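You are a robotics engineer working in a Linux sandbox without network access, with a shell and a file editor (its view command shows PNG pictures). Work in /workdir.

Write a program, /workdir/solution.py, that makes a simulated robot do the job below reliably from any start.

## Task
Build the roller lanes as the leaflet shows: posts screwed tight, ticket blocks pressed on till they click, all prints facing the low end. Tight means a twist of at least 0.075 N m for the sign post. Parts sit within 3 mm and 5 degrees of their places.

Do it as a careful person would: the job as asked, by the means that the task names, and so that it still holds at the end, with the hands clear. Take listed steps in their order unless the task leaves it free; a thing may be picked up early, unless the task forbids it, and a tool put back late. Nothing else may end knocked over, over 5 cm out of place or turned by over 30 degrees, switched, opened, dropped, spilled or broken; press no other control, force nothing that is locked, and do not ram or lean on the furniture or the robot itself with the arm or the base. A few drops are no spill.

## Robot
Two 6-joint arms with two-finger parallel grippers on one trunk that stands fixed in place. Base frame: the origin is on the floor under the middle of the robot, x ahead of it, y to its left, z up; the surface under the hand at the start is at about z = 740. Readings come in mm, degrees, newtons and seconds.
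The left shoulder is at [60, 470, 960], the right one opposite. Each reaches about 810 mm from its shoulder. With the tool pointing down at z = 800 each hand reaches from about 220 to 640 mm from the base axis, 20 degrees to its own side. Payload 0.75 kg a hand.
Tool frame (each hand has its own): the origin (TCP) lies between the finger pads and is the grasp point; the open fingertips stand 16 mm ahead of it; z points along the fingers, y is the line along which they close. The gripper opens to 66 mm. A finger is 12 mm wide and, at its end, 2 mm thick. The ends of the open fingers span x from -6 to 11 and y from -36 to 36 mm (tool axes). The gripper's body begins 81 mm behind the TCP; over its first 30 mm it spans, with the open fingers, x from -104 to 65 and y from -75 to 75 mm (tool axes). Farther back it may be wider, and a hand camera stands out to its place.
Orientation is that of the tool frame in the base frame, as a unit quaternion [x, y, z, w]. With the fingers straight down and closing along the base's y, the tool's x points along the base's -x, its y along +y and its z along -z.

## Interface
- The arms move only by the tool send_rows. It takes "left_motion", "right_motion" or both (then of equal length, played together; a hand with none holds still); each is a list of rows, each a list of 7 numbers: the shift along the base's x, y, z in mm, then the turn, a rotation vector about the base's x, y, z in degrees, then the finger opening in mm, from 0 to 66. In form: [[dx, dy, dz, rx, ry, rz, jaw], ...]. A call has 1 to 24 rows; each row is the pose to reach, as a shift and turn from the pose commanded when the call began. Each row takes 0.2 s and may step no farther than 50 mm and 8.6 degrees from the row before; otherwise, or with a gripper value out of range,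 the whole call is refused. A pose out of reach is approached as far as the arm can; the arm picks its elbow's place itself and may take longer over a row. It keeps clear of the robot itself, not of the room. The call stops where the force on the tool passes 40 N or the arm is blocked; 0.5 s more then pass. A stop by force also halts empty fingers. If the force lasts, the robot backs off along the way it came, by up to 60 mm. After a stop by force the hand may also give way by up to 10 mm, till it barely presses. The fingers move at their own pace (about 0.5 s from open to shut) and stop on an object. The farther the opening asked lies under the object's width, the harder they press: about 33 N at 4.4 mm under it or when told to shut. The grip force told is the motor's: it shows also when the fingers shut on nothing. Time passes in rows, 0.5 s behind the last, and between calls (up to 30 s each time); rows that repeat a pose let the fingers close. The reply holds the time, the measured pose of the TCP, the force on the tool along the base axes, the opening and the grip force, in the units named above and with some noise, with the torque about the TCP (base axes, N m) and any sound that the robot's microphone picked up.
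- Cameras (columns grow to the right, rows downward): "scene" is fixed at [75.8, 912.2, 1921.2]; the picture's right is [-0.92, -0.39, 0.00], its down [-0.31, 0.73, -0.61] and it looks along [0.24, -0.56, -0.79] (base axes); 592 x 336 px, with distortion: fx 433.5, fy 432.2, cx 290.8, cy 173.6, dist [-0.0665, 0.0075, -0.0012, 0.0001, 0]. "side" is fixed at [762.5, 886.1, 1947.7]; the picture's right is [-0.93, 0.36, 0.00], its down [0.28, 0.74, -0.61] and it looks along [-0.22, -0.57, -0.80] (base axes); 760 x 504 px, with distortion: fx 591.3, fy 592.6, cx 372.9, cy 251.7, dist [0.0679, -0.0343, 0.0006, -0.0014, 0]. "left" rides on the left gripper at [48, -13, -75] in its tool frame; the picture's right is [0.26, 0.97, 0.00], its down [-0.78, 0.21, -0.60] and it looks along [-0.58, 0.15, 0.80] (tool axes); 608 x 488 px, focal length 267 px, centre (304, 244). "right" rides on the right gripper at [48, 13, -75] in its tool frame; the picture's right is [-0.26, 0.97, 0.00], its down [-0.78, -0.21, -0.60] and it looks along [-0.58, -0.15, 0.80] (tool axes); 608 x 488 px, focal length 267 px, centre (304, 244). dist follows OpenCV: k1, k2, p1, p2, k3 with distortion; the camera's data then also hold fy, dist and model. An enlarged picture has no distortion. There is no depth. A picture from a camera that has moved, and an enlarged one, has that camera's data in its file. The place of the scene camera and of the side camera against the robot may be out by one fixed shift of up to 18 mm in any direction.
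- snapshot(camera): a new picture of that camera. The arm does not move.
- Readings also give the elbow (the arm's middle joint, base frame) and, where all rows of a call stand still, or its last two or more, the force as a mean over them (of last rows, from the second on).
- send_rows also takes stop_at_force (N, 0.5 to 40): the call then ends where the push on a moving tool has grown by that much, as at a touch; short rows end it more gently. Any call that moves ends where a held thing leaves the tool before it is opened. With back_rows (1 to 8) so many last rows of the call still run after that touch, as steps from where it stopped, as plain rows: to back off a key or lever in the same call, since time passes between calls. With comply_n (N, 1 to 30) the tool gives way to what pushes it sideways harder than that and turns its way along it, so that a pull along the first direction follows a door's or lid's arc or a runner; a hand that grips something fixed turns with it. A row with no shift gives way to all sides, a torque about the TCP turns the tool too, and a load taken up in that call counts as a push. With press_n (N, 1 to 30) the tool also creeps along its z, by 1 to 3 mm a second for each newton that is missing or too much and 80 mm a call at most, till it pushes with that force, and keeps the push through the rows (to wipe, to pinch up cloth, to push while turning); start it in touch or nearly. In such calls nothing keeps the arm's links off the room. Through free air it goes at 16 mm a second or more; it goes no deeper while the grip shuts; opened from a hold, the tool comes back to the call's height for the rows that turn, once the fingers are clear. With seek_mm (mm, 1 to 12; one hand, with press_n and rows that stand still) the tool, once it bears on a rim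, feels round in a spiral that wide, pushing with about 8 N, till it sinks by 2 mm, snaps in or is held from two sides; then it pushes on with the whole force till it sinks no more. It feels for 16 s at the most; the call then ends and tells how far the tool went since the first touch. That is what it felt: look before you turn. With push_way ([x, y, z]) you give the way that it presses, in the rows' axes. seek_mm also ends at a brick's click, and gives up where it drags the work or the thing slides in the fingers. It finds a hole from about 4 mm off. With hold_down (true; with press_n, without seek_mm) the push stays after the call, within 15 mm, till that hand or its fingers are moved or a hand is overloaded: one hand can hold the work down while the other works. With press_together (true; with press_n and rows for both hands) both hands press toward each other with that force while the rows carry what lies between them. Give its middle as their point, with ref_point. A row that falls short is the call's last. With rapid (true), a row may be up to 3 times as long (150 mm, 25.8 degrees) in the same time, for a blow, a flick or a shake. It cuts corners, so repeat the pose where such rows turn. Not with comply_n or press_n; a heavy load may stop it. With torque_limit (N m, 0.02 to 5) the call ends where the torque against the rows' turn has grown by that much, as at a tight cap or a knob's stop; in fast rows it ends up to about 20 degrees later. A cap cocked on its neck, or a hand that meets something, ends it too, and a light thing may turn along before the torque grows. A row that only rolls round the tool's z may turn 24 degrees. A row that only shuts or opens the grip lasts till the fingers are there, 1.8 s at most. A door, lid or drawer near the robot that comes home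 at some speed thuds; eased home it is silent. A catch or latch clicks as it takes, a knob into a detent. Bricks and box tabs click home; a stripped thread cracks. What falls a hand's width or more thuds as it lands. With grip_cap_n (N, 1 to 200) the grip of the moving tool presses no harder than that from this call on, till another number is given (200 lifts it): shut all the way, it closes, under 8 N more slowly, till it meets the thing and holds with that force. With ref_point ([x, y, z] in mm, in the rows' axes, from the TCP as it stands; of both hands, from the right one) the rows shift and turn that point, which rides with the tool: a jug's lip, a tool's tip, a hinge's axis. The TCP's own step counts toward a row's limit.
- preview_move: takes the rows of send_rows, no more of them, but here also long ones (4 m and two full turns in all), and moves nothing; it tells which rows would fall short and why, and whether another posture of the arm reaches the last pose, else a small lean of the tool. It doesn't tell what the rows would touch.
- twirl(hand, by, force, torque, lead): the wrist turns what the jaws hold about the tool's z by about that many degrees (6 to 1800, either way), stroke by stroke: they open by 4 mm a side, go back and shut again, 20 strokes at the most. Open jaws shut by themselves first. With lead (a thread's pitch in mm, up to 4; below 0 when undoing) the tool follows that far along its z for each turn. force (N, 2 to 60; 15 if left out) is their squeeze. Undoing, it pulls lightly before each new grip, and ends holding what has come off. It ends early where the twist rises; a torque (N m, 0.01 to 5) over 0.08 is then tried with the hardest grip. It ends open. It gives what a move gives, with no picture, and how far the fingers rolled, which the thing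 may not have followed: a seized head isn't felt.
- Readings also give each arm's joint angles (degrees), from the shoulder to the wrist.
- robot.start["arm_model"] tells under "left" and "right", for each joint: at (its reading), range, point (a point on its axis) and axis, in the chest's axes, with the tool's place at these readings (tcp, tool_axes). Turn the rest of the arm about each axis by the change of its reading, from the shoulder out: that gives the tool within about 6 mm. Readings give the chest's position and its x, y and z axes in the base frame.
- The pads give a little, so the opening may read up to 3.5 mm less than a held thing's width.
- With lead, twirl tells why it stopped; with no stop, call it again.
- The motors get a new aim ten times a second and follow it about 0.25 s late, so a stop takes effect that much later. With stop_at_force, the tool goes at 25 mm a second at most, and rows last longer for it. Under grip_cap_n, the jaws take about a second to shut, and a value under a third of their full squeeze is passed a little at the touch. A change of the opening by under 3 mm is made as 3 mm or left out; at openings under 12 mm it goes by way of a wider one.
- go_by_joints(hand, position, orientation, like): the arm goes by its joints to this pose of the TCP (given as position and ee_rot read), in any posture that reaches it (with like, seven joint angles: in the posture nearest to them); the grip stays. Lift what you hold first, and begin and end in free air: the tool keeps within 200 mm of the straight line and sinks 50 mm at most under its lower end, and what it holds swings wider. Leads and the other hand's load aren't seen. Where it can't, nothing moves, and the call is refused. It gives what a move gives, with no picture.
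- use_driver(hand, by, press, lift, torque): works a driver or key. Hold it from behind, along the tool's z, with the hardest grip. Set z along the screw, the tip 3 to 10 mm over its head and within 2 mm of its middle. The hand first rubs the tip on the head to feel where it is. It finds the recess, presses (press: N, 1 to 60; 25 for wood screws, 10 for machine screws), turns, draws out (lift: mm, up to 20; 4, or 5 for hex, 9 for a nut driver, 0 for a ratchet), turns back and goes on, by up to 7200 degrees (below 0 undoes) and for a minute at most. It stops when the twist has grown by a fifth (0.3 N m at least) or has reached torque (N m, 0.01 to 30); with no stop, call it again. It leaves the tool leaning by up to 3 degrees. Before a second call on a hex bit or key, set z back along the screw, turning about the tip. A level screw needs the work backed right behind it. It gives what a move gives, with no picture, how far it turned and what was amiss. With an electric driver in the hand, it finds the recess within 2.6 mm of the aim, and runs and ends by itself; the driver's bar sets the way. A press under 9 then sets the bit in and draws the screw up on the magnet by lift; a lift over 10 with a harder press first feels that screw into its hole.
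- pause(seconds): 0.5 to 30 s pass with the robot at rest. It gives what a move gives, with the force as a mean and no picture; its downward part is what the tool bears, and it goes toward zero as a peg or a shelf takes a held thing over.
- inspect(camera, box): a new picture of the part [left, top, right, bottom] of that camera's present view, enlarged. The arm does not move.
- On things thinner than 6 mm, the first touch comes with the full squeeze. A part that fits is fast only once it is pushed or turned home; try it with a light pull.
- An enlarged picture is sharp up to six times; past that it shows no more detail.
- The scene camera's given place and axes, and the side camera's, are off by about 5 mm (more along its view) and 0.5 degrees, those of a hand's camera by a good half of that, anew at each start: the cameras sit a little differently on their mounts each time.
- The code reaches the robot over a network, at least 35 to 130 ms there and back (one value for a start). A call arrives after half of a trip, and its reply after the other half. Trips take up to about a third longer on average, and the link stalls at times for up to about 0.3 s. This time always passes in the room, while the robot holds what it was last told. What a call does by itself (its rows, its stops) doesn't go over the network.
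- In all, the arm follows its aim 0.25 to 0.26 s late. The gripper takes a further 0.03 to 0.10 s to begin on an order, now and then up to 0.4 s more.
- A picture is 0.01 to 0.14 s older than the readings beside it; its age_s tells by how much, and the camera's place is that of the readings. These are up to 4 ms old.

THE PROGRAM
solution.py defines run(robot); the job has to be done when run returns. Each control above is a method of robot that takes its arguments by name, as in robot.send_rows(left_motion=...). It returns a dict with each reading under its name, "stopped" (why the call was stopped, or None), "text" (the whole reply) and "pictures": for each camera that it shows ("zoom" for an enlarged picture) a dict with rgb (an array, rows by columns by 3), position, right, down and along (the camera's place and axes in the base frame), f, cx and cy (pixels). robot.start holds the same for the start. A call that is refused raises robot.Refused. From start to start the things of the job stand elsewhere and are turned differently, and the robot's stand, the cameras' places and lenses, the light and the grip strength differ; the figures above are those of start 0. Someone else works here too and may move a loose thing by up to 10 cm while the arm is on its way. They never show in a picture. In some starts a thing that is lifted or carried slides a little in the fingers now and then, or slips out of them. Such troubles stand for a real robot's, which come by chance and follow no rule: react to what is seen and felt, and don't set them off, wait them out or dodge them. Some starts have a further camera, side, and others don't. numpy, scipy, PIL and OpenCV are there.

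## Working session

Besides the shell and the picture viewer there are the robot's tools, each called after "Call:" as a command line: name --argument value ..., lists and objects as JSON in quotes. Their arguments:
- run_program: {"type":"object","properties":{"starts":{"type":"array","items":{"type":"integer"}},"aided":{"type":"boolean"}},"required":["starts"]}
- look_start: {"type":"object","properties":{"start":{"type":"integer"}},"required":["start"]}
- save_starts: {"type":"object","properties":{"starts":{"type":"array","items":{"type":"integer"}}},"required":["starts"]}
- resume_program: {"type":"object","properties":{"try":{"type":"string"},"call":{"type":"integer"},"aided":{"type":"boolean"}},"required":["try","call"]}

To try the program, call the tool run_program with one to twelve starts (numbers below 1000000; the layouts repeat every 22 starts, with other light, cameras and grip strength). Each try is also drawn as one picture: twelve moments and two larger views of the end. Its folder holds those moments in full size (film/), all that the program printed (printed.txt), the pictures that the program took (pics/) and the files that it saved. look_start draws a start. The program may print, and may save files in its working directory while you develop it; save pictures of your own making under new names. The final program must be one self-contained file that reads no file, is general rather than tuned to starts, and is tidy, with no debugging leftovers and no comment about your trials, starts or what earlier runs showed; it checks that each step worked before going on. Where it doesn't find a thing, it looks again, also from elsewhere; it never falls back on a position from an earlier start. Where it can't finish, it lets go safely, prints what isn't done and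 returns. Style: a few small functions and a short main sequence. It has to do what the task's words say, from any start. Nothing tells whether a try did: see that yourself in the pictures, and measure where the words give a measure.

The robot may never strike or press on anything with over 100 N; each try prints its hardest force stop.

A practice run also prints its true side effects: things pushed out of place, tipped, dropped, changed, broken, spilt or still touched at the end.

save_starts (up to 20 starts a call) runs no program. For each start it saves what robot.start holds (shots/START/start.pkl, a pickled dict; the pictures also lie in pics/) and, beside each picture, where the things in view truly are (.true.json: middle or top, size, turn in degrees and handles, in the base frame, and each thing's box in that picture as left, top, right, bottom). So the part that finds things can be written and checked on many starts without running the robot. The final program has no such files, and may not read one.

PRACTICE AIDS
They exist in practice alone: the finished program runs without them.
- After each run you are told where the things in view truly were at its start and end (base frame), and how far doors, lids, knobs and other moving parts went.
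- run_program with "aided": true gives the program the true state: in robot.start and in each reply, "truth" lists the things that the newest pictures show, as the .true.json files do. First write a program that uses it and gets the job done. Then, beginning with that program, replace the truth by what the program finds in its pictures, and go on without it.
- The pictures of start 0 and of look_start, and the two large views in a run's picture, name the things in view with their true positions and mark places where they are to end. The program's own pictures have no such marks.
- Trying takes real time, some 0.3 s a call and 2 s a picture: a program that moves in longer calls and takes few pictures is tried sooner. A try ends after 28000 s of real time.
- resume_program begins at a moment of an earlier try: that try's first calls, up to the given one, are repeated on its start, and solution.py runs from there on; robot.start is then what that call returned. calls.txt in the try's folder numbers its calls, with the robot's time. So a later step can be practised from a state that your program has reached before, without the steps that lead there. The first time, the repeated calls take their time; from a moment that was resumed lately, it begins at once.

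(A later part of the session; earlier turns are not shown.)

```bash
cd /workdir && cat dev/common.py && cat tools/tr.sh
```

```text
import pickle, time, os, traceback
np.set_printoptions(precision=2, suppress=True, linewidth=200)
LOG=[]
out=open('out.txt','w')
CALLS=[0]; T0=time.time()
def say(*a): print(*a,file=out,flush=True)
def slim(r): return {a:b for a,b in r.items() if a not in('pictures','truth','arm_model')}
def state(A,tag=''):
    r=A.reply; say(tag,'F',A.force,'M',r[A.side+'_torque'],'w',A.width,r[A.side+'_grasp_force'],r['stopped'] or '',words(r))
def words(r):
    return ' | '.join(l for l in r['text'].split('\n') if not l.startswith(('left_','right_','chest','truth','clock','stopped: None','right joints allow','left joints allow')))[:400]
SHOWN=[0]; LIMIT=[7]; BENCH=[None]
def show(views,things,hiders=()):
    ims=[]
    for view in views:
        im=(255*(view.rgb[:,:,::-1]/255.)**.75).astype(np.uint8)
        for shape,where in things:
            P,D=view.samples(shape,where,hiders,6)
            for u in view.pixels(carry(inverse(view.camera)@where,P)): cv2.circle(im,(int(u[0]*16),int(u[1]*16)),12,(0,0,255),-1,cv2.LINE_AA,4)
        ims.append(cv2.resize(im,(im.shape[1]*488//im.shape[0],488)))
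    LOG.append(dict(kind='show',n=SHOWN[0]+1,places=[w for _,w in things]))
    SHOWN[0]+=1; cv2.imwrite('s%03d.jpg'%SHOWN[0],np.hstack(ims)); say('    [s%03d]'%SHOWN[0])
_snap=snap
def snap(A,box=None,tag=''):
    v=_snap(A,box)
    LOG.append(dict(kind='pic',side=A.side,read=A.read.copy(),width=A.width,tag=tag,n=SHOWN[0]+1,pic=dict(rgb=cv2.imencode('.jpg',v.rgb,[1,97])[1],f=v.focal,cx=v.centre[0]+.5,cy=v.centre[1]+.5,**dict(zip(('right','down','along','position'),(A.forward(A.read)@pose(A.mounts[-1][:3],A.mounts[-1][3:]))[:3].T))))); return v
START=os.getcwd().split('start')[-1]
class Spy:
    def __init__(s,robot): s.robot=robot; s.start=robot.start; s.Refused=robot.Refused; s.last=robot.start
    def __getattr__(s,name):
        def call(**k):
            CALLS[0]+=1; r=s.last=getattr(s.robot,name)(**k); w=words(r)
            if name=='send_rows' and w: say('    <%d>'%CALLS[0],w)
            return r
        return call
NAMES={'post':'sign post','rail':'side rail','roller':'roller','stop':'front stop','header':'header sign','yellow block':'block','orange block':'block'}
def audit(B,tag):
    if 'truth' not in B.robot.start or not B.things: return
    T=B.robot.snapshot(camera='scene')['truth']; D=[t for t in T if t['name']=='lane deck']
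    if not D: return say('  AUDIT no deck')
    d=B.one('deck').place; yaw=D[0]['yaw']; d2=flat(*D[0]['centre'][:2],DECK_TOP,yaw)
    say('  AUDIT deck',step_of(inverse(d)@d2),[(t['name'],carry(inverse(d2),t['centre']).round().tolist(),(t['yaw']-yaw+90)%360-90,t['tilt']) for t in T if NAMES.get(tag,'?') in t['name'] and abs(carry(inverse(d2),t['centre'])[:2]).max()<145])
def census(B):
    if 'truth' not in B.robot.start or not B.things: return
    T=B.robot.snapshot(camera='scene')['truth']; d=inverse(B.one('deck').place); odd=[]
    for t in T:
        own=[x for x in B.things if NAMES.get(x.kind.name,'?') in t['name'] and x.kind.entry]
        if own and (m:=min(length(x.middle-t['centre']) for x in own))>14: odd.append('%s %d,%d,%d (deck %d,%d,%d) yaw %d tilt %d off %d'%(t['name'],*t['centre'],*carry(d,t['centre']),t['yaw'],t['tilt'],m))
    say('  CENSUS',len(T),odd); LOG.append(dict(kind='truth',n=SHOWN[0]+1,truth=T))
def checkpoint(B,tag=''):
    robot=B.robot
    audit(B,tag) if tag not in('stock','deck') else census(B)
    if 'clock' not in robot.last: robot.pause(seconds=0.5)
    say('== call',CALLS[0],'clock',robot.last['clock'],'real %.0f'%(time.time()-T0),tag); keep=[(A.reply,) for A in B.arms]
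    B.robot=None
    for A in B.arms: A.robot=None; A.reply=None
    things=B.things; index=lambda f:None if f is None else f.side if isinstance(f,Arm) else things.index(f)
    d=dict(calls=CALLS[0],arms=[dict(A.__dict__) for A in B.arms],bench={k:v for k,v in B.__dict__.items() if k not in('arms','things')},things=[(t.kind.name,index(t.fixture),{k:v for k,v in t.__dict__.items() if k not in('kind','shape','fixture')}) for t in things])
    pickle.dump(d,open('/workdir/tmp/ck/%s_%.2f.pkl'%(START,robot.last['clock']),'wb')); pickle.dump(d,open('ck%04d.pkl'%CALLS[0],'wb'))
    B.robot=robot
    for A,(r,) in zip(B.arms,keep): A.robot=robot; A.reply=r
def save(B,name):
    things=B.things; index=lambda f:None if f is None else f.side if isinstance(f,Arm) else things.index(f)
    pickle.dump(dict(calls=CALLS[0],arms=[{k:v for k,v in A.__dict__.items() if k not in('robot','reply')} for A in B.arms],bench={k:v for k,v in B.__dict__.items() if k not in('arms','things','robot')},things=[(t.kind.name,index(t.fixture),{k:v for k,v in t.__dict__.items() if k not in('kind','shape','fixture')}) for t in things]),open(name,'wb'))
_find_stray=find_stray
def find_stray(B,*a):
    save(B,'stray%03d.pkl'%(SHOWN[0]+1)); return _find_stray(B,*a)
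def restore(B,d):
    for A,own in zip(B.arms,d['arms']): A.__dict__.update({k:v for k,v in own.items() if k not in('robot','reply')})
    B.__dict__.update({k:v for k,v in d['bench'].items() if k!='robot'}); B.things=[Thing(KINDS[n],None) for n,_,_ in d['things']]
    for t,(_,f,own) in zip(B.things,d['things']): t.__dict__.update(own); t.fixture=None if f is None else B.arms[f=='right'] if isinstance(f,str) else B.things[f]
    CALLS[0]=d['calls']
def setup(robot):
    B=Bench(robot); name='/workdir/tmp/ck/%s_%.2f.pkl'%(START,robot.start['clock'])
    if robot.start['clock']>0: restore(B,pickle.load(open(name,'rb'))); return B
    look_over(B); return B
def main(robot):
    B=Bench(robot); fresh=robot.start['clock']>0
    if fresh: restore(B,pickle.load(open('/workdir/tmp/ck/%s_%.2f.pkl'%(START,robot.start['clock']),'rb')))
    total=0; BENCH[0]=B
    while B.troubles<3 and total<LIMIT[0]:
        try:
            if not fresh: look_over(B)
            fresh=False; build(B); say('DONE troubles',total); print('DONE',total); return
        except (Trouble,robot.Refused) as t:
            say('TROUBLE',t,[(f.name,f.lineno) for f in traceback.extract_tb(t.__traceback__)][1:]); B.troubles+=1; total+=1; fresh=False
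            for A in B.arms: show([snap(A)],[])
            census(B); save(B,'tr%04d.pkl'%CALLS[0])
    give_up(B); say('GAVE UP'); print('GAVE UP')
_take=Arm.take
def take(self,reply):
    _take(self,reply)
    if hasattr(self,'aim'): LOG.append(dict(kind='take',side=self.side,aim=self.aim.copy(),read=self.read.copy(),r=slim(reply),call=CALLS[0]))
Arm.take=take
def run(robot):
    try: main(Spy(robot))
    except Exception: say(traceback.format_exc()); print(traceback.format_exc()[-300:])
    finally: pickle.dump(LOG,open('log.pkl','wb'))
def peek(A,name):
    if 'truth' in A.robot.start:
        T=A.robot.snapshot(camera='scene')['truth']; say('      TRUE',[(t['centre'],t['yaw'],t['tilt']) for t in T if t['name']==name])
#!/bin/bash
# condensed troubles of a run
r=$1; shift
for d in ${@:-$(ls -d /workdir/runs/${r}_start* | sed 's/.*start//')}; do echo "=== $d"; grep -n "TROUBLE\|DROP\|  stray\|Error\|DONE\|GAVE" /workdir/runs/${r}_start$d/out.txt | grep -v "dropped for practice" | sed -E "s/\('([a-z_]+)', [0-9]+\),? ?/\1 /g; s/\.0//g; s/; the commanded pose is now the measured one//; s/\(the readings are from after the stop\)//" | cut -c1-${W:-230}; done
```

```bash
cd /workdir && cat src/a_geom.py src/b_shapes.py src/c_parts.py src/d_arm.py
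```

```text
"""Builds the roller lane unit with two soft arms, guided by the hand cameras.

Lengths are in mm, angles in degrees, poses are 4x4 matrices in the base frame.
"""
import itertools
from collections import namedtuple
from contextlib import suppress
from copy import copy
from functools import cached_property, lru_cache

import cv2
import numpy as np
from scipy.optimize import least_squares
from scipy.spatial import ConvexHull
from scipy.spatial.transform import Rotation

TABLE = 740.0
X, Y, Z = np.eye(3)
UP = Z


class Trouble(Exception):
    """A step did not work out."""


# ---------------------------------------------------------------- geometry

def turn(vector):
    return Rotation.from_rotvec(np.radians(vector)).as_matrix()


def turn_of(matrix):
    return np.degrees(Rotation.from_matrix(matrix[..., :3, :3]).as_rotvec())


def pose(place=(0, 0, 0), by=(0, 0, 0)):
    """A pose from a place and a rotation vector or matrix."""
    result = np.eye(4)
    result[:3, 3] = place
    result[:3, :3] = by if np.ndim(by) == 2 else turn(by)
    return result


def flat(x, y, z, yaw=0.0):
    return pose((x, y, z), (0, 0, yaw))


def yaw_of(where):
    return np.degrees(np.arctan2(where[1, 0], where[0, 0]))


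def inverse(where):
    return pose(-where[:3, :3].T @ where[:3, 3], where[:3, :3].T)


def carry(where, points):
    return np.asarray(points, float) @ where[:3, :3].T + where[:3, 3]


def shifted(where, by):
    return pose(where[:3, 3] + by, where[:3, :3])


def backed(tool, by):
    return tool @ pose((0, 0, -by))


def step_of(where):
    return np.r_[where[:3, 3], turn_of(where)]


def stepped(where, step):
    return where @ pose(step[:3], step[3:])


def between(a, b, share):
    return pose(a[:3, 3] + share * (b[:3, 3] - a[:3, 3]), turn(share * turn_of(b @ inverse(a))) @ a[:3, :3])


def length(vector):
    return np.linalg.norm(vector, axis=-1)


def unit(vector):
    return np.asarray(vector) / np.maximum(length(vector), 1e-9)[..., None]


def angle(a, b):
    return np.degrees(np.arccos(np.clip(unit(a) @ unit(b), -1, 1)))


def about(point, vector):
    """A turn about an axis through a point, to put in front of a pose."""
    return pose(point, vector) @ pose(-np.asarray(point, float))


def pointing(place, heading, lean=0.0, toward=0.0):
    """A tool pose: fingers down, camera looking along heading, fingers leaning toward a bearing."""
    upright = turn((0, 0, heading)) @ np.diag([-1.0, 1.0, -1.0])
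    return pose(place, turn(turn((0, 0, toward)) @ [0, -lean, 0]) @ upright)




# ---------------------------------------------------------------- shapes

class Shape:
    """Convex solids that hide and block, and the edges that a camera sees on them.

    An edge is two ends and two face normals; with normals it shows only as an outline.
    """

    def __init__(self, solids=(), edges=()):
        self.solids, self.edges = [np.array(s, float) for s in solids], np.reshape(edges, (-1, 4, 3))

    def __add__(self, other):
        return Shape(self.solids + other.solids, np.vstack([self.edges, other.edges]))

    def at(self, where):
        edges = self.edges @ where[:3, :3].T
        edges[:, :2] += where[:3, 3]
        return Shape([carry(where, s) for s in self.solids], edges)

    @cached_property
    def planes(self):
        faces = [np.unique(ConvexHull(s).equations.round(3), axis=0) for s in self.solids]
        planes = np.tile([0, 0, 0, -1e3], (len(faces), max(map(len, faces)), 1))
        for row, face in zip(planes, faces):
            row[:len(face)] = face
        return planes

    @cached_property
    def cloud(self):
        """Points along the ridges of the solids."""
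        points = []
        for solid in self.solids:
            hull = ConvexHull(solid)
            for face, others in enumerate(hull.neighbors):
                for other in others[others > face]:
                    if hull.equations[face, :3] @ hull.equations[other, :3] < 0.999:
                        a, b = solid[np.intersect1d(hull.simplices[face], hull.simplices[other])]
                        points += list(np.linspace(a, b, int(length(b - a) / 7) + 2))
        return np.unique(np.round(points, 2), axis=0)

    def hides(self, eye, points):
        height = (self.planes[..., :3] @ eye + self.planes[..., 3])[..., None]
        slope = self.planes[..., :3] @ (points - eye).T
        share = -height / np.where(abs(slope) < 1e-9, 1e-9, slope)
        enter = np.where(slope <= -1e-9, share, 0).max(1).clip(0)
        leave = np.where(slope > -1e-9, share, 1).min(1).clip(None, 1)
        return ((leave - enter) * length(points - eye) > 0.7).any(0)

    def distance(self, points):
        return (self.planes[..., :3] @ points.T + self.planes[..., 3:]).max(1).min(0)


def lines(pairs):
    return Shape(edges=[(a, b, (0, 0, 0), (0, 0, 0)) for a, b in pairs])


def loop(points):
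    return lines(zip(points, np.roll(points, -1, axis=0)))


def corners(xs, ys, zs):
    return np.array(list(itertools.product(xs, ys, zs)), float)


def rectangle(xs, ys, z):
    return loop(corners(xs, ys, [z])[[0, 1, 3, 2]])


def box(xs, ys, zs):
    points = corners(xs, ys, zs)
    return (Shape([points]) + rectangle(xs, ys, zs[0]) + rectangle(xs, ys, zs[1])
            + lines(zip(points[::2], points[1::2])))


def ring(radius, z, sides=24, first=0.0):
    turns = 2 * np.pi * (np.arange(sides) + first) / sides
    return np.c_[radius * np.cos(turns), radius * np.sin(turns), np.full(sides, z)]


def round_part(*profile):
    """A convex body of revolution about z, from pairs of radius and height."""
    shape = Shape([np.vstack([ring(r, z, 12) for r, z in profile])])
    for (r0, z0), (r1, z1) in zip(profile, profile[1:]):
        normals = [ring(z1 - z0, r0 - r1, first=half) for half in (-0.5, 0.5)]
        shape += Shape(edges=np.stack([ring(r0, z0), ring(r1, z1), *normals], 1))
    return sum((loop(ring(r, z)) for r, z in profile), shape)


def comb(half, top, floor):
    """A plate across x that stands on a floor, from the (y, z) points of its upper outline."""
    outline = [(top[0][0], floor), *top, (top[-1][0], floor)]
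    sides = [np.insert(outline, 0, x, axis=1) for x in (-half, half)]
    strips = [[(x, y, z) for x in (-half, half) for y, high in pair for z in (floor, high)]
              for pair in zip(top, top[1:]) if pair[1][0] > pair[0][0]]
    return Shape(strips) + loop(sides[0]) + loop(sides[1]) + lines(zip(*sides))


# ---------------------------------------------------------------- the gripper and the parts

@lru_cache(maxsize=64)
def fingers(opening):
    tip = np.vstack([corners((-4, 10), (-1, 2.5), [17]), corners((-16, 21), (3, 22), [-40])])
    root = np.vstack([corners((-17, 26), (3, 25), (-42, -55)), corners((-17, 22), (4, 27), (-38, -72))])
    return Shape([(part + [0, opening / 2, 0]) * [1, side, 1] for part in (tip, root) for side in (-1, 1)])


def rail_top():
    points = [(-105, 53), (-102.5, 55.5), (-99, 55.5), (-96.5, 53), (-96.5, 5), (-91.5, 5), (-91.5, 53),
              (-89, 55.5), (-83, 55.5)]
    for y, z in AXLES:
        points += [(y - 6, z + 13.5), (y - 3.5, z + 11), (y - 3.5, z - 3), (y + 3.5, z - 3), (y + 3.5, z + 11),
                   (y + 6, z + 13.5)]
    return points + [(102.5, 46.5), (105, 44)]


DECK_TOP, HOLDER_TOP = TABLE + 21.0, TABLE + 16.0
LANES, RAIL_LINES, STUD_LINE, PIN_LINE, STOP_LINE = (-48, 48), (-96, 0, 96), 126, -127, -94
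AXLES = [(-60 + 48 * k, 18 + 5 * k) for k in range(4)]

STUD, PIN = round_part((4, 0), (4, 10.5), (3, 11.5)), round_part((4, 0), (4, 10), (2.5, 14))
DECK = sum([rectangle((x - 5.5, x + 5.5), ys, 0) for x in RAIL_LINES for ys in ((37.5, 82.5), (-79.5, -50.5))]
           + [peg.at(flat(x, y, 0)) for peg, y in ((STUD, STUD_LINE), (PIN, PIN_LINE)) for x in LANES],
           box((-112, 112), (-140, 140), (-18, 0)))
HOLDER = box((-20, 240), (-110, 110), (-16, 0))
MAT = box((-100, 100), (-125, 125), (0, 6))
RAIL = comb(8, rail_top(), 0)
POST = round_part((7.5, 0), (7.5, 100)) + round_part((4, 100), (4, 115.5), (2.5, 119))
STOP = box((-46, 46), (-2, 2), (0, 60)) + box((-39, 39), (-4.4, 4.4), (38.2, 45.8))
ROLLER = (round_part((9.5, -38.5), (11, -37), (11, 37), (9.5, 38.5))
          + round_part((3, 38.5), (3, 46)) + round_part((3, -46), (3, -38.5))).at(pose(by=(0, 90, 0)))
LABEL = (loop([(-27.4, -9, 1.8), (27.4, -9, 1.8), (27.4, -9, 30), (-27.4, -9, 30)])
         + lines([((-27.4, -9, 10.4), (-7.2, -9, 10.4)), ((-7.2, -9, 8.4), (27.4, -9, 8.4))]))
SEAM = corners((-30, 30), (-9, 9), [10])[[0, 1, 3, 2]]
BLOCK = box((-30, 30), (-9, 9), (0, 32)) + LABEL + lines(zip(SEAM, SEAM[1:])) + loop(ring(4.3, 0))
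HEADER = sum([loop(ring(4.3, z) + [x, 0, 0]) for x in LANES for z in (0, 12)],
             box((-95, 95), (-14, -10), (0, 50)) + box((-95, 95), (-10, 10), (0, 12)))
# ---------------------------------------------------------------- arms

ELBOW, FOREARM, HAND = np.array([59.55, 0.0, 300.0]), 300.0, 199.7
FRICTION = np.array([0.18, 1.1, 0.45, 0.15, 0.22, 0.2])
SOFTNESS = np.array([0.38, 0.38, 0.15, 0.9, 0.3, 0.9])
LOWEST, HIGHEST = np.array([-60, -60, 14, -115, 14, -172]), np.array([140, 71.5, 170, 115, 123, 172])
REACH = 603.0
KNUCKLES = np.array([(-100, 0, -100, 1), (60, 0, -90, 1), (0, 70, -95, 1), (0, -70, -95, 1), (0, 0, -200, 1)])
TRUNK, TRUNK_GAP = np.array([-14, 116, 715]), 247


def spin(axis, degrees):
    c, s = np.cos(np.radians(degrees)), np.sin(np.radians(degrees))
    return np.array([[c, 0, s], [0, 1, 0], [-s, 0, c]] if axis == "y" else [[c, -s, 0], [s, c, 0], [0, 0, 1]])


class Arm:
    """One arm: its kinematics, its calibration and moves that allow for sag and friction."""

    def __init__(self, robot, side):
        self.robot, self.side = robot, side
        self.sign = 1 if side == "left" else -1
        self.shoulder = np.array([60.0, 470.0 * self.sign, 960.0])
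        self.home = pointing((280, 470 * self.sign, 1060), 0)
        self.offsets, self.mount_error, self.mounts, self.mishaps = np.zeros(6), np.zeros(6), [], []
        self.band, self.slack = FRICTION.copy(), np.array([0, -0.6, 0, 0, 0, 0.0])
        self.take(robot.start)
        self.aim = self.read + self.sag(self.read) + self.band * self.slack
        self.jaw, self.wood, self.snapped = 66.0, None, False

    def chain(self, q):
        """The tool's pose, the joints' axes and points on them."""
        base = spin("z", -self.sign * q[0])
        elbow = self.shoulder + base @ spin("y", q[1]) @ ELBOW
        fore = base @ spin("y", q[1] + q[2])
        wrist = elbow + FOREARM * fore[:, 2]
        hand = fore @ spin("z", -self.sign * q[3]) @ spin("y", q[4])
        tool = pose(wrist + HAND * hand[:, 2], hand @ spin("z", -self.sign * q[5]))
        axes = [-self.sign * UP, base[:, 1], base[:, 1], -self.sign * fore[:, 2], hand[:, 1], -self.sign * hand[:, 2]]
        return tool, np.array(axes), np.array([self.shoulder, self.shoulder, elbow, wrist, wrist, wrist])

    def forward(self, q):
        return self.chain(q)[0]

    def jacobian(self, q):
        tool, axes, points = self.chain(q)
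        return np.vstack([np.radians(np.cross(axes, tool[:3, 3] - points).T), axes.T])

    def stretch(self, tool):
        return length(tool[..., :3, 3] - HAND * tool[..., :3, 2] - self.shoulder)

    def joints(self, tool):
        x, y, z = (tool[..., :3, 3] - HAND * tool[..., :3, 2] - self.shoulder).T
        upper, kink = length(ELBOW), np.arctan2(ELBOW[0], ELBOW[2])
        bend = np.arccos(np.clip((x * x + y * y + z * z - upper ** 2 - FOREARM ** 2) / (2 * upper * FOREARM), -1, 1))
        lift = np.arctan2(np.hypot(x, y), z) - np.arctan2(FOREARM * np.sin(bend), upper + FOREARM * np.cos(bend))
        bearing = np.arctan2(y, x)
        rest = Rotation.from_euler("YZ", -np.stack([lift + bend, bearing], -1)).as_matrix() @ tool[..., :3, :3]
        return np.degrees(np.stack([
            -self.sign * bearing, lift - kink, bend + kink, -self.sign * np.arctan2(rest[..., 1, 2], rest[..., 0, 2]),
            np.arccos(np.clip(rest[..., 2, 2], -1, 1)), -self.sign * np.arctan2(rest[..., 2, 1], -rest[..., 2, 0])], -1))

    def spare(self, tool):
        """How far a pose lies inside the arm's range and off the trunk, in mm or in degrees of a joint."""
        q, stretch = self.joints(tool) - self.offsets, self.stretch(tool)
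        gap = length((abs(KNUCKLES @ np.swapaxes(tool, -1, -2))[..., :3] - TRUNK).clip(0)).min(-1) - TRUNK_GAP
        return np.min([np.minimum(q - LOWEST, HIGHEST - q).min(-1), REACH - stretch, stretch - 200, gap], 0)

    def sag(self, q):
        _, _, points = self.chain(q)
        elbow, wrist = length(points[2:4, :2] - self.shoulder[:2])
        return np.array([0, -0.0028 * wrist - 0.0002 * elbow, -0.001 * (wrist - elbow), 0, 0, 0])

    def take(self, reply):
        self.reply, self.width = reply, reply[self.side + "_width"]
        self.force = np.array(reply[self.side + "_force"])
        q = np.delete(reply[self.side + "_joint angles"], 2)
        told = pose(reply[self.side + "_position"], Rotation.from_quat(reply[self.side + "_ee_rot"]).as_matrix())
        model, weight = self.forward(q), np.repeat([10.0, 14.0], 3)
        miss = np.r_[told[:3, 3] - model[:3, 3], turn_of(told @ inverse(model))]
        jac = self.jacobian(q) * weight[:, None]
        self.read = q + np.linalg.solve(jac.T @ jac + np.eye(6) / 0.04 ** 2, jac.T @ (miss * weight))

    @property
    def tool(self):
        return self.forward(self.read + self.offsets)

    place = tool

    @property
    def lens(self):
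        """The camera's pose in the tool frame."""
        told = np.mean(self.mounts[:12], axis=0)
        return stepped(pose(told[:3], told[3:]), self.mount_error)

    def rows(self, aims):
        """Takes as many joint aims off a list as one call can play, and gives their rows."""
        start = last = self.forward(self.aim)
        rows = []
        while aims and len(rows) < 22:
            self.aim = aims.pop(0)
            goal = self.forward(self.aim)
            parts = int(max(length(goal[:3, 3] - last[:3, 3]) / 48, length(turn_of(goal @ inverse(last))) / 8.3)) + 1
            for row in (between(last, goal, (k + 1) / parts) for k in range(parts)):
                rows.append(np.r_[row[:3, 3] - start[:3, 3], turn_of(row @ inverse(start)), self.jaw].tolist())
            last = goal
        return rows

    def heed(self, reply):
        self.take(reply)
        self.snapped |= "snap" in reply["text"]
        if reply["stopped"]:
            self.slack = np.zeros(6)
            self.aim = self.read + self.sag(self.read)
            raise Trouble("the %s arm was stopped: %s" % (self.side, reply["stopped"]))

    def send(self, aims):
        aims = list(aims)
        while aims:
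            self.heed(self.robot.send_rows(**{self.side + "_motion": self.rows(aims)}))

    def effort(self, q, force, point):
        """How far the joints' aims must lead for the hand to push with a force at a point of the tool."""
        tool, axes, points = self.chain(q)
        return SOFTNESS * (np.cross(axes, carry(tool, point) - points) @ force) / 1000

    def aims(self, path, push=None, point=(0, 0, 0)):
        """The aims that lead the arm along true joint angles, pushing with a force if one is given."""
        last, aims = self.read, []
        for q in path:
            q = q - self.offsets
            self.slack = np.clip(self.slack + (q - last) / 0.06, -1, 1)
            aims.append(q + self.sag(q) + self.band * self.slack + (0 if push is None else self.effort(q, push, point)))
            last = q
        return aims

    def follow(self, path, push=None, point=(0, 0, 0)):
        """Follows true joint angles; in free air the end reading corrects the account of the aim."""
        before = self.read
        self.send(self.aims(path, push, point))
        if push is None:
            loose = np.clip((self.aim - self.read - self.sag(self.read)) / self.band, -1, 1)
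            self.slack = np.where((abs(self.read - before) > 0.12) & (abs(self.slack) > 0.99), self.slack, loose)
            self.aim = self.read + self.sag(self.read) + self.band * self.slack

    def line(self, goal, pace=25.0, push=None, point=(0, 0, 0)):
        start = self.tool
        rows = max(length(goal[:3, 3] - start[:3, 3]) / pace, length(turn_of(goal @ inverse(start))) / 6)
        self.follow([self.joints(between(start, goal, s)) for s in eased(rows)], push, point)

    def swing(self, *goals, pace=35.0):
        """Goes through some poses, straight in its joints."""
        start, path = self.read + self.offsets, []
        for end in map(self.joints, goals):
            marks = [self.forward(q) for q in np.linspace(start, end, 6)]
            rows = sum(max(length(b[:3, 3] - a[:3, 3]) / pace, length(turn_of(b @ inverse(a))) / 7.5)
                       for a, b in zip(marks, marks[1:]))
            path += [start + s * (end - start) for s in eased(rows)]
            start = end
        self.follow(path)

    def miss(self, goal, point=(0, 0, 0)):
        return carry(goal, point) - carry(self.tool, point)

    def settle(self, goal, within=0.7, point=(0, 0, 0), tries=8):
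        """Nudges the arm till a point that rides with the tool is at its goal."""
        for _ in range(tries):
            if length(self.miss(goal, point)) < within and length(turn_of(goal @ inverse(self.tool))) < 0.8:
                return True
            self.follow([self.joints(goal)])
        return False

    def approach(self, goal, point=(0, 0, 0), within=0.5, tries=8, way=-UP):
        """Comes to a pose one way with all joints' play taken up, anew till a point of the tool is in line."""
        q = self.joints(goal)
        run = q - self.joints(shifted(goal, -9 * way))
        ways = np.where(run < 0, -1, 1)
        run = ways * np.maximum(abs(run), [0.5, 0.5, 0.8, 1, 1, 1])
        aim = q - self.offsets + self.sag(q)
        for n in range(tries):
            self.send([aim - share * run + self.band * ways * (1 if share < 1 else -1)
                       for share in (1, 1, 0.7, 0.4, 0.15, 0)])
            self.slack = 1.0 * ways
            miss = self.miss(goal, point)
            if length(np.cross(miss, way)) < within * (1 + n / 10) and abs(miss @ way) < 1.5:
                break
            aim = aim + (q - self.offsets - self.read) / (n + 1.5)

    def advance(self, start, goal, pace):
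        """Goes on from one pose to the next with the lead that the aim has now."""
        path = np.array([between(start, goal, s) for s in eased(length((goal - start)[:3, 3]) / pace)])
        self.send(self.aim + self.joints(path) - self.joints(start))

    def press(self, force, point=(0, 0, 0)):
        """Pushes with about this force from where the hand stands."""
        lead = self.effort(self.read, force, point)
        aim = self.read + self.sag(self.read) + lead + self.band * np.clip(lead / 0.2, -1, 1)
        self.send(np.linspace(self.aim, aim, 5)[1:])

    def relax(self):
        self.slack = np.zeros(6)
        self.send(np.linspace(self.aim, self.read + self.sag(self.read), 3)[1:])

    def grip(self, jaw):
        if jaw != self.jaw:
            self.jaw = float(np.clip(jaw, 0, 66))
            self.send([self.aim] * (1 if jaw else 2))


def eased(rows):
    """Shares of a move, with a soft start and end."""
    if rows <= 0.3:
        return [1.0]
    count = int(np.ceil(rows)) + 2
    speed = np.minimum(np.minimum(np.arange(1, count + 1) / 2, np.arange(count, 0, -1) / 3), 1)
    return np.cumsum(speed) / speed.sum()
```

```bash
cd /workdir && cat src/e_sight.py src/f_calib.py src/g_world.py
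```

```text
# ---------------------------------------------------------------- pictures

class View:
    """A picture from a hand camera, with the place that the arm's calibration gives it."""

    def __init__(self, arm, picture):
        self.arm, self.read, self.width, self.rgb = arm, arm.read, arm.width, picture["rgb"]
        self.focal, self.centre = picture["f"], np.array([picture["cx"], picture["cy"]]) - 0.5
        self.size = np.array(self.rgb.shape[1::-1])
        axes = Rotation.from_matrix(np.column_stack([picture[k] for k in ("right", "down", "along")]))
        arm.mounts.append(step_of(inverse(arm.forward(arm.read)) @ pose(picture["position"], axes.as_matrix())))
        self.blind = fingers(self.width)
        self.smooth = cv2.GaussianBlur(self.rgb.astype(np.float32), (0, 0), 0.8)

    @property
    def tool(self):
        return self.arm.forward(self.read + self.arm.offsets)

    @property
    def camera(self):
        return self.tool @ self.arm.lens

    def pixels(self, points):
        """Where points given in the camera's frame show."""
        return points[..., :2] / np.maximum(points[..., 2:], 1.0) * self.focal + self.centre

    def cover(self, shape, where):
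        """The pixels that a shape covers, from its pose in the camera's frame."""
        mask = np.zeros(self.size[::-1], np.uint8)
        for solid in shape.solids:
            cv2.fillConvexPoly(mask, cv2.convexHull(self.pixels(carry(where, solid)).astype(np.int32)), 1)
        return mask

    @cached_property
    def clear(self):
        """The pixels that the fingers, and what they hold, leave free."""
        mask = self.cover(self.blind, inverse(self.arm.lens))
        mask[[0, -1]] = mask[:, [0, -1]] = 1
        return cv2.dilate(mask, np.ones((7, 7), np.uint8)) == 0

    def behind(self, load):
        """The same view, blind where a held part shows."""
        view = copy(self)
        if load:
            view.blind += load.shape.at(load.local)
            vars(view).pop("clear", None)
        return view

    def pick(self, image, pixels):
        column, row = np.moveaxis(np.clip(np.rint(pixels), 0, self.size - 1).astype(int), -1, 0)
        return image[row, column]

    def shows(self, points):
        return (points[..., 2] > 15) & self.pick(self.clear, self.pixels(points))

    def samples(self, shape, where, hiders=(), step=5.0):
        """Points on a shape's edges that should show here, and the edges' directions."""
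        local = inverse(self.camera) @ where
        eye = inverse(local)[:3, 3]
        a, b, one, other = shape.edges.transpose(1, 0, 2)
        live = ((a - eye) * one).sum(1) * ((a - eye) * other).sum(1) <= 0
        a, b = a[live], b[live]
        near, far = carry(local, a), carry(local, b)
        spans = length(np.cross(near, far)) / np.maximum(length(near + far) / 2, 60) ** 2 * self.focal
        ends = np.cumsum(spans)
        marks = np.arange(step / 2, ends[-1], step)
        edge = np.searchsorted(ends, marks)
        points = b[edge] + ((ends[edge] - marks) / spans[edge])[:, None] * (a - b)[edge]
        keep = self.shows(carry(local, points))
        for other_shape, other_place in [(shape, where), *hiders]:
            into = inverse(other_place) @ where
            keep[keep] = ~other_shape.hides(carry(into, eye), carry(into, points[keep]))
        return points[keep], unit(b - a)[edge][keep]

    def across(self, local, points, along):
        """The pixels of edge points and the edges' normals in the picture."""
        at = self.pixels(carry(local, points))
        way = unit(self.pixels(carry(local, points + along)) - at)
        return at, way[:, ::-1] * [-1, 1]

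    def nearest_edges(self, at, normal, reach):
        """For each pixel the best edge along its normal, and how plain that edge is."""
        steps = np.arange(-reach - 1.5, reach + 1.6, 0.5)
        spots = at[:, None] + steps[:, None] * normal[:, None]
        sideways = normal[:, None, ::-1] * [1.5, -1.5]
        colours = np.mean([cv2.remap(self.smooth, (spots + k * sideways).astype(np.float32), None, cv2.INTER_LINEAR,
                                     borderMode=cv2.BORDER_REPLICATE) for k in (-1, 0, 1)], axis=0)
        change = length(colours[:, 2:] - colours[:, :-2])
        before, middle, after = change[:, :-2], change[:, 1:-1], change[:, 2:]
        contrast = middle / (colours[:, 2:-2].mean(2) + 25)
        worth = ((middle >= before) & (middle > after) & (contrast > 0.035)) * np.sqrt(contrast.clip(0, 0.4))
        best = np.arange(len(at)), (worth * np.exp(-(steps[2:-2] / reach) ** 2)).argmax(1)
        bend = np.minimum(before[best] - 2 * middle[best] + after[best], -1e-6)
        shift = steps[2:-2][best[1]] + (0.25 * (before[best] - after[best]) / bend).clip(-0.5, 0.5)
        return at + shift[:, None] * normal, (worth[best] > 0) * np.minimum(contrast[best] / 0.12, 1)

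    @cached_property
    def tints(self):
        """Red and blue against green, and the green itself, as logarithms."""
        return np.log(self.smooth + 4) @ np.float32([[1, 0, 0], [-1, -1, 1], [0, 1, 0]])

    @cached_property
    def colours(self):
        """Masks of the colours of the job, with the table's wood for a white balance."""
        wooden = (abs(self.tints - self.arm.wood) < (0.12, 0.15, 0.7)).all(2)
        wood = np.median(self.tints[wooden], 0) if wooden.mean() > 0.08 else self.arm.wood
        red, blue, light = np.moveaxis(self.tints - wood + (0.2, -0.32, 0), 2, 0)
        plain = (abs(red + 0.02) < 0.12) & (abs(blue) < 0.13) | (self.smooth.min(2) > 240)
        masks = dict(wood=(abs(red - 0.2) < 0.12) & (abs(blue + 0.34) < 0.17), white=plain & (light > 0.1),
                     grey=plain & (abs(light + 0.25) < 0.5), dark=plain & (light < -0.5), blue=abs(blue - 0.4) < 0.2,
                     navy=blue > 0.62, yellow=(blue < -0.7) & (red < 0.2), orange=(blue < -0.5) & (red > 0.36),
                     red=(blue > -0.2) & (red > 0.3), pale=plain & (light > -0.5))
        for printed in ("navy", "yellow", "orange"):
            masks[printed] = cv2.morphologyEx(np.uint8(masks[printed]), cv2.MORPH_CLOSE, np.ones((21, 21))) > 0
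        return masks

    @cached_property
    def slopes(self):
        """The strongest colour change at each pixel, as a vector of length up to 1."""
        change = np.stack([cv2.Sobel(self.smooth, -1, 1 - k, k) / 8 for k in (0, 1)], -1)
        change = np.take_along_axis(change, length(change).argmax(2)[..., None, None], 2)[:, :, 0]
        contrast = length(change) / (self.smooth.mean(2) + 25)
        return unit(change) * ((contrast - 0.01) / 0.05).clip(0, 1)[..., None]


def balance(arm, views):
    """Takes the warmest of the large areas on the table to be wood, for the white balance of an arm's camera."""
    spots = corners(range(300, 800, 8), range(-700, 700, 8), [TABLE])
    seen = [(view, carry(inverse(view.camera), spots)) for view in views if view.arm is arm]
    tints = np.vstack([view.pick(view.tints, view.pixels(points[view.shows(points)])) for view, points in seen])
    tenths = np.array_split(tints[np.argsort(tints[:, 0] - tints[:, 1])], 10)
    arm.wood = np.median(tenths[7], 0)


class Fit:
    """The pose near a guess at which a shape's edges lie best on the edges in some views.

    spread says how far off the guess may be, in mm and degrees along the shape's own axes.
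    """

    def __init__(self, views, shape, guess, spread, reaches=(6, 4, 3, 2), hiders=()):
        self.place, self.share, self.count = guess, 0.0, 0
        self.knowledge = prior = np.diag(1 / np.square(spread, dtype=float))
        for reach in reaches:
            self.pairs = [p for p in (self.match(view, shape, hiders, reach) for view in views) if p]
            if not self.pairs:
                return
            for _ in range(4):
                miss, slope, plain = (np.concatenate(x) for x in zip(*(self.misses(*p) for p in self.pairs)))
                weight = plain / (1 + (miss / (0.3 * reach)) ** 2) ** 2
                self.knowledge = slope.T * weight @ slope + prior
                pull = slope.T * weight @ miss - prior @ step_of(inverse(guess) @ self.place)
                self.place = stepped(self.place, np.linalg.solve(self.knowledge, pull))
            self.weight, self.count = weight, int(np.sum((plain > 0) & (abs(miss) < 1)))
            self.share = self.count / len(miss)

    def match(self, view, shape, hiders, reach):
        points, along = view.samples(shape, self.place, hiders)
        if len(points):
            at, normal = view.across(inverse(view.camera) @ self.place, points, along)
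            return (view, points, normal, *view.nearest_edges(at, normal, reach))

    def misses(self, view, points, normal, found, plain):
        local = inverse(view.camera) @ self.place
        seen = carry(local, points)
        slope = np.c_[normal, -(normal * seen[:, :2]).sum(1) / seen[:, 2]] * view.focal / seen[:, 2:] @ local[:3, :3]
        return ((found - view.pixels(seen)) * normal).sum(1), np.c_[slope, np.radians(np.cross(points, slope))], plain

    @property
    def doubt(self):
        return np.sqrt(np.diag(np.linalg.inv(self.knowledge)))


def scan(view, shape, guess, steps, hiders=(), best=2):
    """Those steps from a guess that put the shape's edges best on the picture's."""
    points, along = view.samples(shape, guess, hiders)
    if len(points) < 8:
        return []
    points, along = (x[::len(points) // 150 + 1] for x in (points, along))
    local = inverse(view.camera) @ guess
    turns = local[:3, :3] @ turn(steps[:, 3:])
    seen = points @ turns.transpose(0, 2, 1) + carry(local, steps[:, :3])[:, None]
    at = view.pixels(seen)
    way = unit(view.pixels(seen + along @ turns.transpose(0, 2, 1)) - at)
    slope = view.pick(view.slopes, at)
    agree = abs(way[..., 0] * slope[..., 1] - way[..., 1] * slope[..., 0]) - abs((way * slope).sum(2))
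    score, found = (agree * view.pick(view.clear, at)).mean(1), []
    for _ in range(best):
        k = score.argmax()
        found.append(stepped(guess, steps[k]))
        score[length(at - at[k]).mean(1) < 3] = -1
    return found


def lattice(spread, counts):
    return np.array(list(itertools.product(*(np.linspace(-s, s, n) if n > 1 else [0] for s, n in zip(spread, counts)))))


# ---------------------------------------------------------------- calibration

def calibrate(arms, sights, deck):
    """Joint offsets, camera mounts and the deck's pose that agree with all sights of the deck.

    A sight is a view, the deck's pose in its camera and the weights of that pose.
    """
    usual = np.tile(np.r_[np.full(6, 3.0), np.full(3, 3.0), np.full(3, 0.3)], len(arms))

    def misfit(values):
        for arm, own in zip(arms, values[3:].reshape(-1, 12)):
            arm.offsets, arm.mount_error = own[:6], own[6:]
        where = flat(*values[:2], DECK_TOP, values[2])
        misses = [weights @ step_of(inverse(view.camera @ seen) @ where) for view, seen, weights in sights]
        return np.concatenate([m / (1 + m @ m / 60) ** 0.25 for m in misses] + [values[3:] / usual])

    first = np.concatenate([deck[:2, 3], [yaw_of(deck)], *(np.r_[arm.offsets, arm.mount_error] for arm in arms)])
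    values = least_squares(misfit, first, method="lm", xtol=1e-5, ftol=1e-5).x
    misses = misfit(values)[:6 * len(sights)].reshape(-1, 6)
    return flat(*values[:2], DECK_TOP, values[2]), length(misses)


def sight_of(view, fit):
    scatter = np.linalg.inv(fit.knowledge) + np.diag(np.repeat([0.25, 0.05], 3) ** 2)
    return view, inverse(view.camera) @ fit.place, np.linalg.cholesky(np.linalg.inv(scatter)).T


# ---------------------------------------------------------------- the things on the table

PALM_SPANS = [((-30, 30), (-75, 75), (-111, -78)), ((-28, 28), (-58, 58), (-78, -62)), ((-104, -30), (-25, 25), (-135, -81)),
              ((30, 66), (-32, 32), (-100, -64)), ((-42, 42), (-42, 42), (-235, -111))]
PALM = Shape([corners(*spans) for spans in PALM_SPANS])
PALM_POINTS = np.vstack([corners(*(np.linspace(a, b, (b - a) // 26 + 2) for a, b in spans)) for spans in PALM_SPANS])


@lru_cache(maxsize=32)
def hand(opening):
    return fingers(opening) + PALM


def apart(one, here, other, there):
    """About how far two shapes are from each other."""
    into = inverse(here) @ there
    return min(one.distance(carry(into, other.cloud)).min(), other.distance(carry(inverse(into), one.cloud)).min())


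def spins(axis, step):
    return np.array([pose(by=axis * degrees) for degrees in range(0, 360, step)])


def pinch(points, axis, width, depth, cost=0.0, rolls=(np.eye(4),), step=10):
    """Grips that close along an axis, from all sides: the tool's pose, the point held, the width and a cost."""
    first = np.cross(axis, Z if axis[2] == 0 else X)
    frame = pose(by=np.column_stack([first, axis, np.cross(first, axis)]))
    flips = spins(Z, 180) if len(rolls) == 1 else [np.eye(4)]
    return [(roll @ pose(point) @ frame @ flip @ tilt @ pose((-2.5, 0, -depth)), point, width, cost)
            for point in points for roll in rolls for flip in flips for tilt in spins(Y, step)]


class Kind:
    """A sort of thing: its shape, its colours, how it can lie, its way into its seat, its grips and symmetries.

    The way is the height at which it enters, the height under which it is home, and the push that it may need.
    A mark is a patch on a face (its middle and two half sides) that bears a print or a hole (1) or is plain (-1).
    """

    def __init__(self, name, shape, colours, rests=(0 * X,), way=(0, 0, 0), grips=(), same=(np.eye(4),), marks=()):
        self.name, self.shape, self.colours, (self.entry, self.home, self.push) = name, shape, colours.split(), way
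        self.same, self.marks, self.unusual = np.array(same), marks, 0.25 * (name == "header")
        self.painted = Shape(shape.solids[1:]) if name == "stop" else shape
        self.middle, self.pivot = ((cloud.min(0) + cloud.max(0)) / 2 for cloud in (shape.cloud, self.painted.cloud))
        self.rests = [pose(by=by) @ pose(-self.middle) for by in rests]
        self.rests = [shifted(rest, -carry(rest, shape.cloud)[:, 2].min() * UP) for rest in self.rests]
        self.grips, self.points, self.widths, self.costs = (np.array([grip[k] for grip in grips]) for k in range(4))

    @cached_property
    def likeness(self):
        """For each grip a number that it shares with those that the part's symmetry makes the same."""
        return ((self.same[:, None] @ self.grips).reshape(len(self.same), -1, 16) @ np.sqrt(np.arange(2, 18))).min(0).round(3)

    def sits(self, place, seat):
        """Whether a part in this pose is true in a seat, if not yet quite down."""
        points = carry(inverse(seat) @ place, self.shape.cloud)
        rise = np.clip((points - self.shape.cloud)[:, 2].mean(), 0, self.home)
        return self.shape.distance(points - rise * Z).max() < 4

    def opening(self, k, play=12):
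        return min(self.widths[k] + play, 66)

    @lru_cache(maxsize=None)
    def fits(self, k):
        """Whether the open hand in this grip stays clear of the part itself."""
        return apart(hand(self.opening(k)), self.grips[k], self.shape, np.eye(4)) > 1.5


ROLLS, SPINS = spins(X, 15), spins(Z, 15)
BLOCK_GRIPS = (pinch([(0, 0, 21)], Y, 18, 6) + pinch([(x, 0, 24) for x in (-18, -9, 0, 9, 18)], Y, 18, 8, 0.4)
               + pinch([(x, 0, 28) for x in (-12, 0, 12)], Y, 18, 10, 1, step=5)
               + pinch([(x, 0, 16) for x in (-18, 0, 18)], Z, 32, 11, 0.2)
               + pinch([(x, y, 16) for x in (-18, 0, 18) for y in (-4, 4)], Z, 32, 11, 0.7)
               + pinch([(x, y, 16) for x in (-24, 24) for y in (-3, 3)], Z, 32, 11, 1.2)
               + pinch([(0, y, 16) for y in (-3, 3)], X, 60, 11, 2))
BLOCK_MARKS = [((0, -9, 16), 24 * X, 12 * Z, 1), ((0, 9, 16), 12 * Z, 24 * X, -1),
               ((0, 0, 0), 5 * Y, 9 * X, 1), ((0, 0, 32), 9 * X, 5 * Y, -1)]
KINDS = {kind.name: kind for kind in (
    Kind("deck", DECK, "dark grey"),
    Kind("mat", MAT, "blue white"),
    Kind("holder", HOLDER, "blue grey dark red"),
    Kind("post", POST, "pale grey dark", [90 * X], (11.5, 7.5, 7), same=SPINS,
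         grips=pinch([(0, 0, 70)], Y, 15, 6, 0, SPINS) + pinch([(0, 0, 92), (0, 0, 44)], Y, 15, 6, 0.3, SPINS)),
    Kind("rail", RAIL, "pale grey dark", [90 * Y, -90 * Y], (11, 2.5, 8),
         grips=pinch([(0, 12, 27), (0, -36, 22)], X, 16, 5) + pinch([(0, 60, 32), (0, -78, 42)], X, 16, 5, 0.8)
         + pinch([(0, 12, 20)], Z, 40, 10, 1)),
    Kind("roller", ROLLER, "white", way=(24.5, 9, 0), same=np.concatenate([ROLLS, ROLLS @ flat(0, 0, 0, 180)]),
         grips=pinch([(0, 0, 0)], Y, 22, 9.5, 0, ROLLS) + pinch([(0, 0, 0)], Y, 22, 13, 0.5, ROLLS)
         + pinch([(-22, 0, 0), (22, 0, 0)], Y, 22, 13, 0.8, ROLLS)),
    Kind("stop", STOP, "red", [90 * X], (50.5, 9, 0), same=spins(Z, 180),
         grips=pinch([(0, 0, 42)], Y, 9, 7) + pinch([(-24, 0, 42), (24, 0, 42)], Y, 9, 7, 0.8)
         + pinch([(-30, 0, 30), (0, 0, 30), (30, 0, 30)], Z, 60, 14, 1)),
    Kind("yellow block", BLOCK, "yellow", [0 * X, 90 * X, 90 * Y], (12, 5, 6), BLOCK_GRIPS, marks=BLOCK_MARKS),
    Kind("orange block", BLOCK, "orange", [0 * X, 90 * X, 90 * Y], (12, 5, 6), BLOCK_GRIPS, marks=BLOCK_MARKS),
    Kind("header", HEADER, "navy", [0 * X, 90 * X, -122 * X], (19, 8, 0),
         marks=[((0, -14, 25), 75 * X, 12 * Z, 1), ((0, -10, 34), 8 * Z, 75 * X, -1)],
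         grips=pinch([(0, -12, 34)], Y, 4, 4) + pinch([(-35, -12, 34), (35, -12, 34)], Y, 4, 4, 0.5)
         + pinch([(-70, -12, 34), (70, -12, 34)], Y, 4, 4, 1.2) + pinch([(x, -11, 25) for x in (-40, 0, 40)], Z, 50, 5, 1)
         + pinch([(x, -8, 25) for x in (-40, 0, 40)], Z, 50, 10, 2.5)
         + pinch([(x, -12, 43) for x in (-50, 0, 50)], Y, 4, 6, 1.5)))}


class Thing:
    """A part or a fixture; one that sits in a fixture or a hand has its pose given in that one's frame."""

    def __init__(self, kind, local, fixture=None, stray=False):
        self.kind, self.shape, self.local, self.fixture = kind, kind.shape, local, fixture
        self.examined, self.stray, self.fast, self.grip = not kind.marks, stray, False, None

    @property
    def place(self):
        return self.fixture.place @ self.local if self.fixture else self.local

    @property
    def middle(self):
        return carry(self.place, self.kind.middle)


CORNER, CELL, SIZE = np.array([100.0, -850.0]), 2.0, np.array([425, 850])
GRID = np.dstack([*np.meshgrid(*(CORNER[k] + CELL * np.arange(SIZE[k]) for k in (0, 1))), np.zeros(SIZE[::-1])])


def cells(points):
    return np.rint((points[..., :2] - CORNER) / CELL).clip(0, SIZE - 1).astype(np.int32)


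def under(image, points):
    return image[tuple(cells(points).T[::-1])].T


def grown(image, by):
    return cv2.dilate(image, cv2.getStructuringElement(cv2.MORPH_ELLIPSE, (2 * round(by / CELL) + 1,) * 2))


def heights(things, ground=TABLE):
    result = np.full(SIZE[::-1], ground, np.float32)
    solids = [carry(thing.place, solid) for thing in things for solid in thing.shape.solids]
    for solid in sorted(solids, key=lambda s: s[:, 2].max()):
        cv2.fillConvexPoly(result, cv2.convexHull(cells(solid)), solid[:, 2].max())
    return result


class Relief:
    """The heights of things over the table and the shapes in the air, for a quick test of where a hand may be."""

    def __init__(self, things, ground, aloft=()):
        tops = heights(things, ground)
        self.tops, self.aloft = {margin: grown(tops, margin) for margin in (0, 2, 4, 10)}, aloft

    def room(self, points, margin=10):
        """How far some points keep above all that is there, or within a margin beside them."""
        above = points[:, 2] - under(self.tops[margin], points)
        return min([above.min(initial=np.inf)] + [shape.distance(carry(inverse(at), points)).min() for shape, at in self.aloft])

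    def admits(self, tool, opening, least=0.5, margin=2):
        return (self.room(carry(tool, fingers(opening).cloud), margin) > least
                and self.room(carry(tool, PALM_POINTS), 10 if margin else 4) > 5)
```

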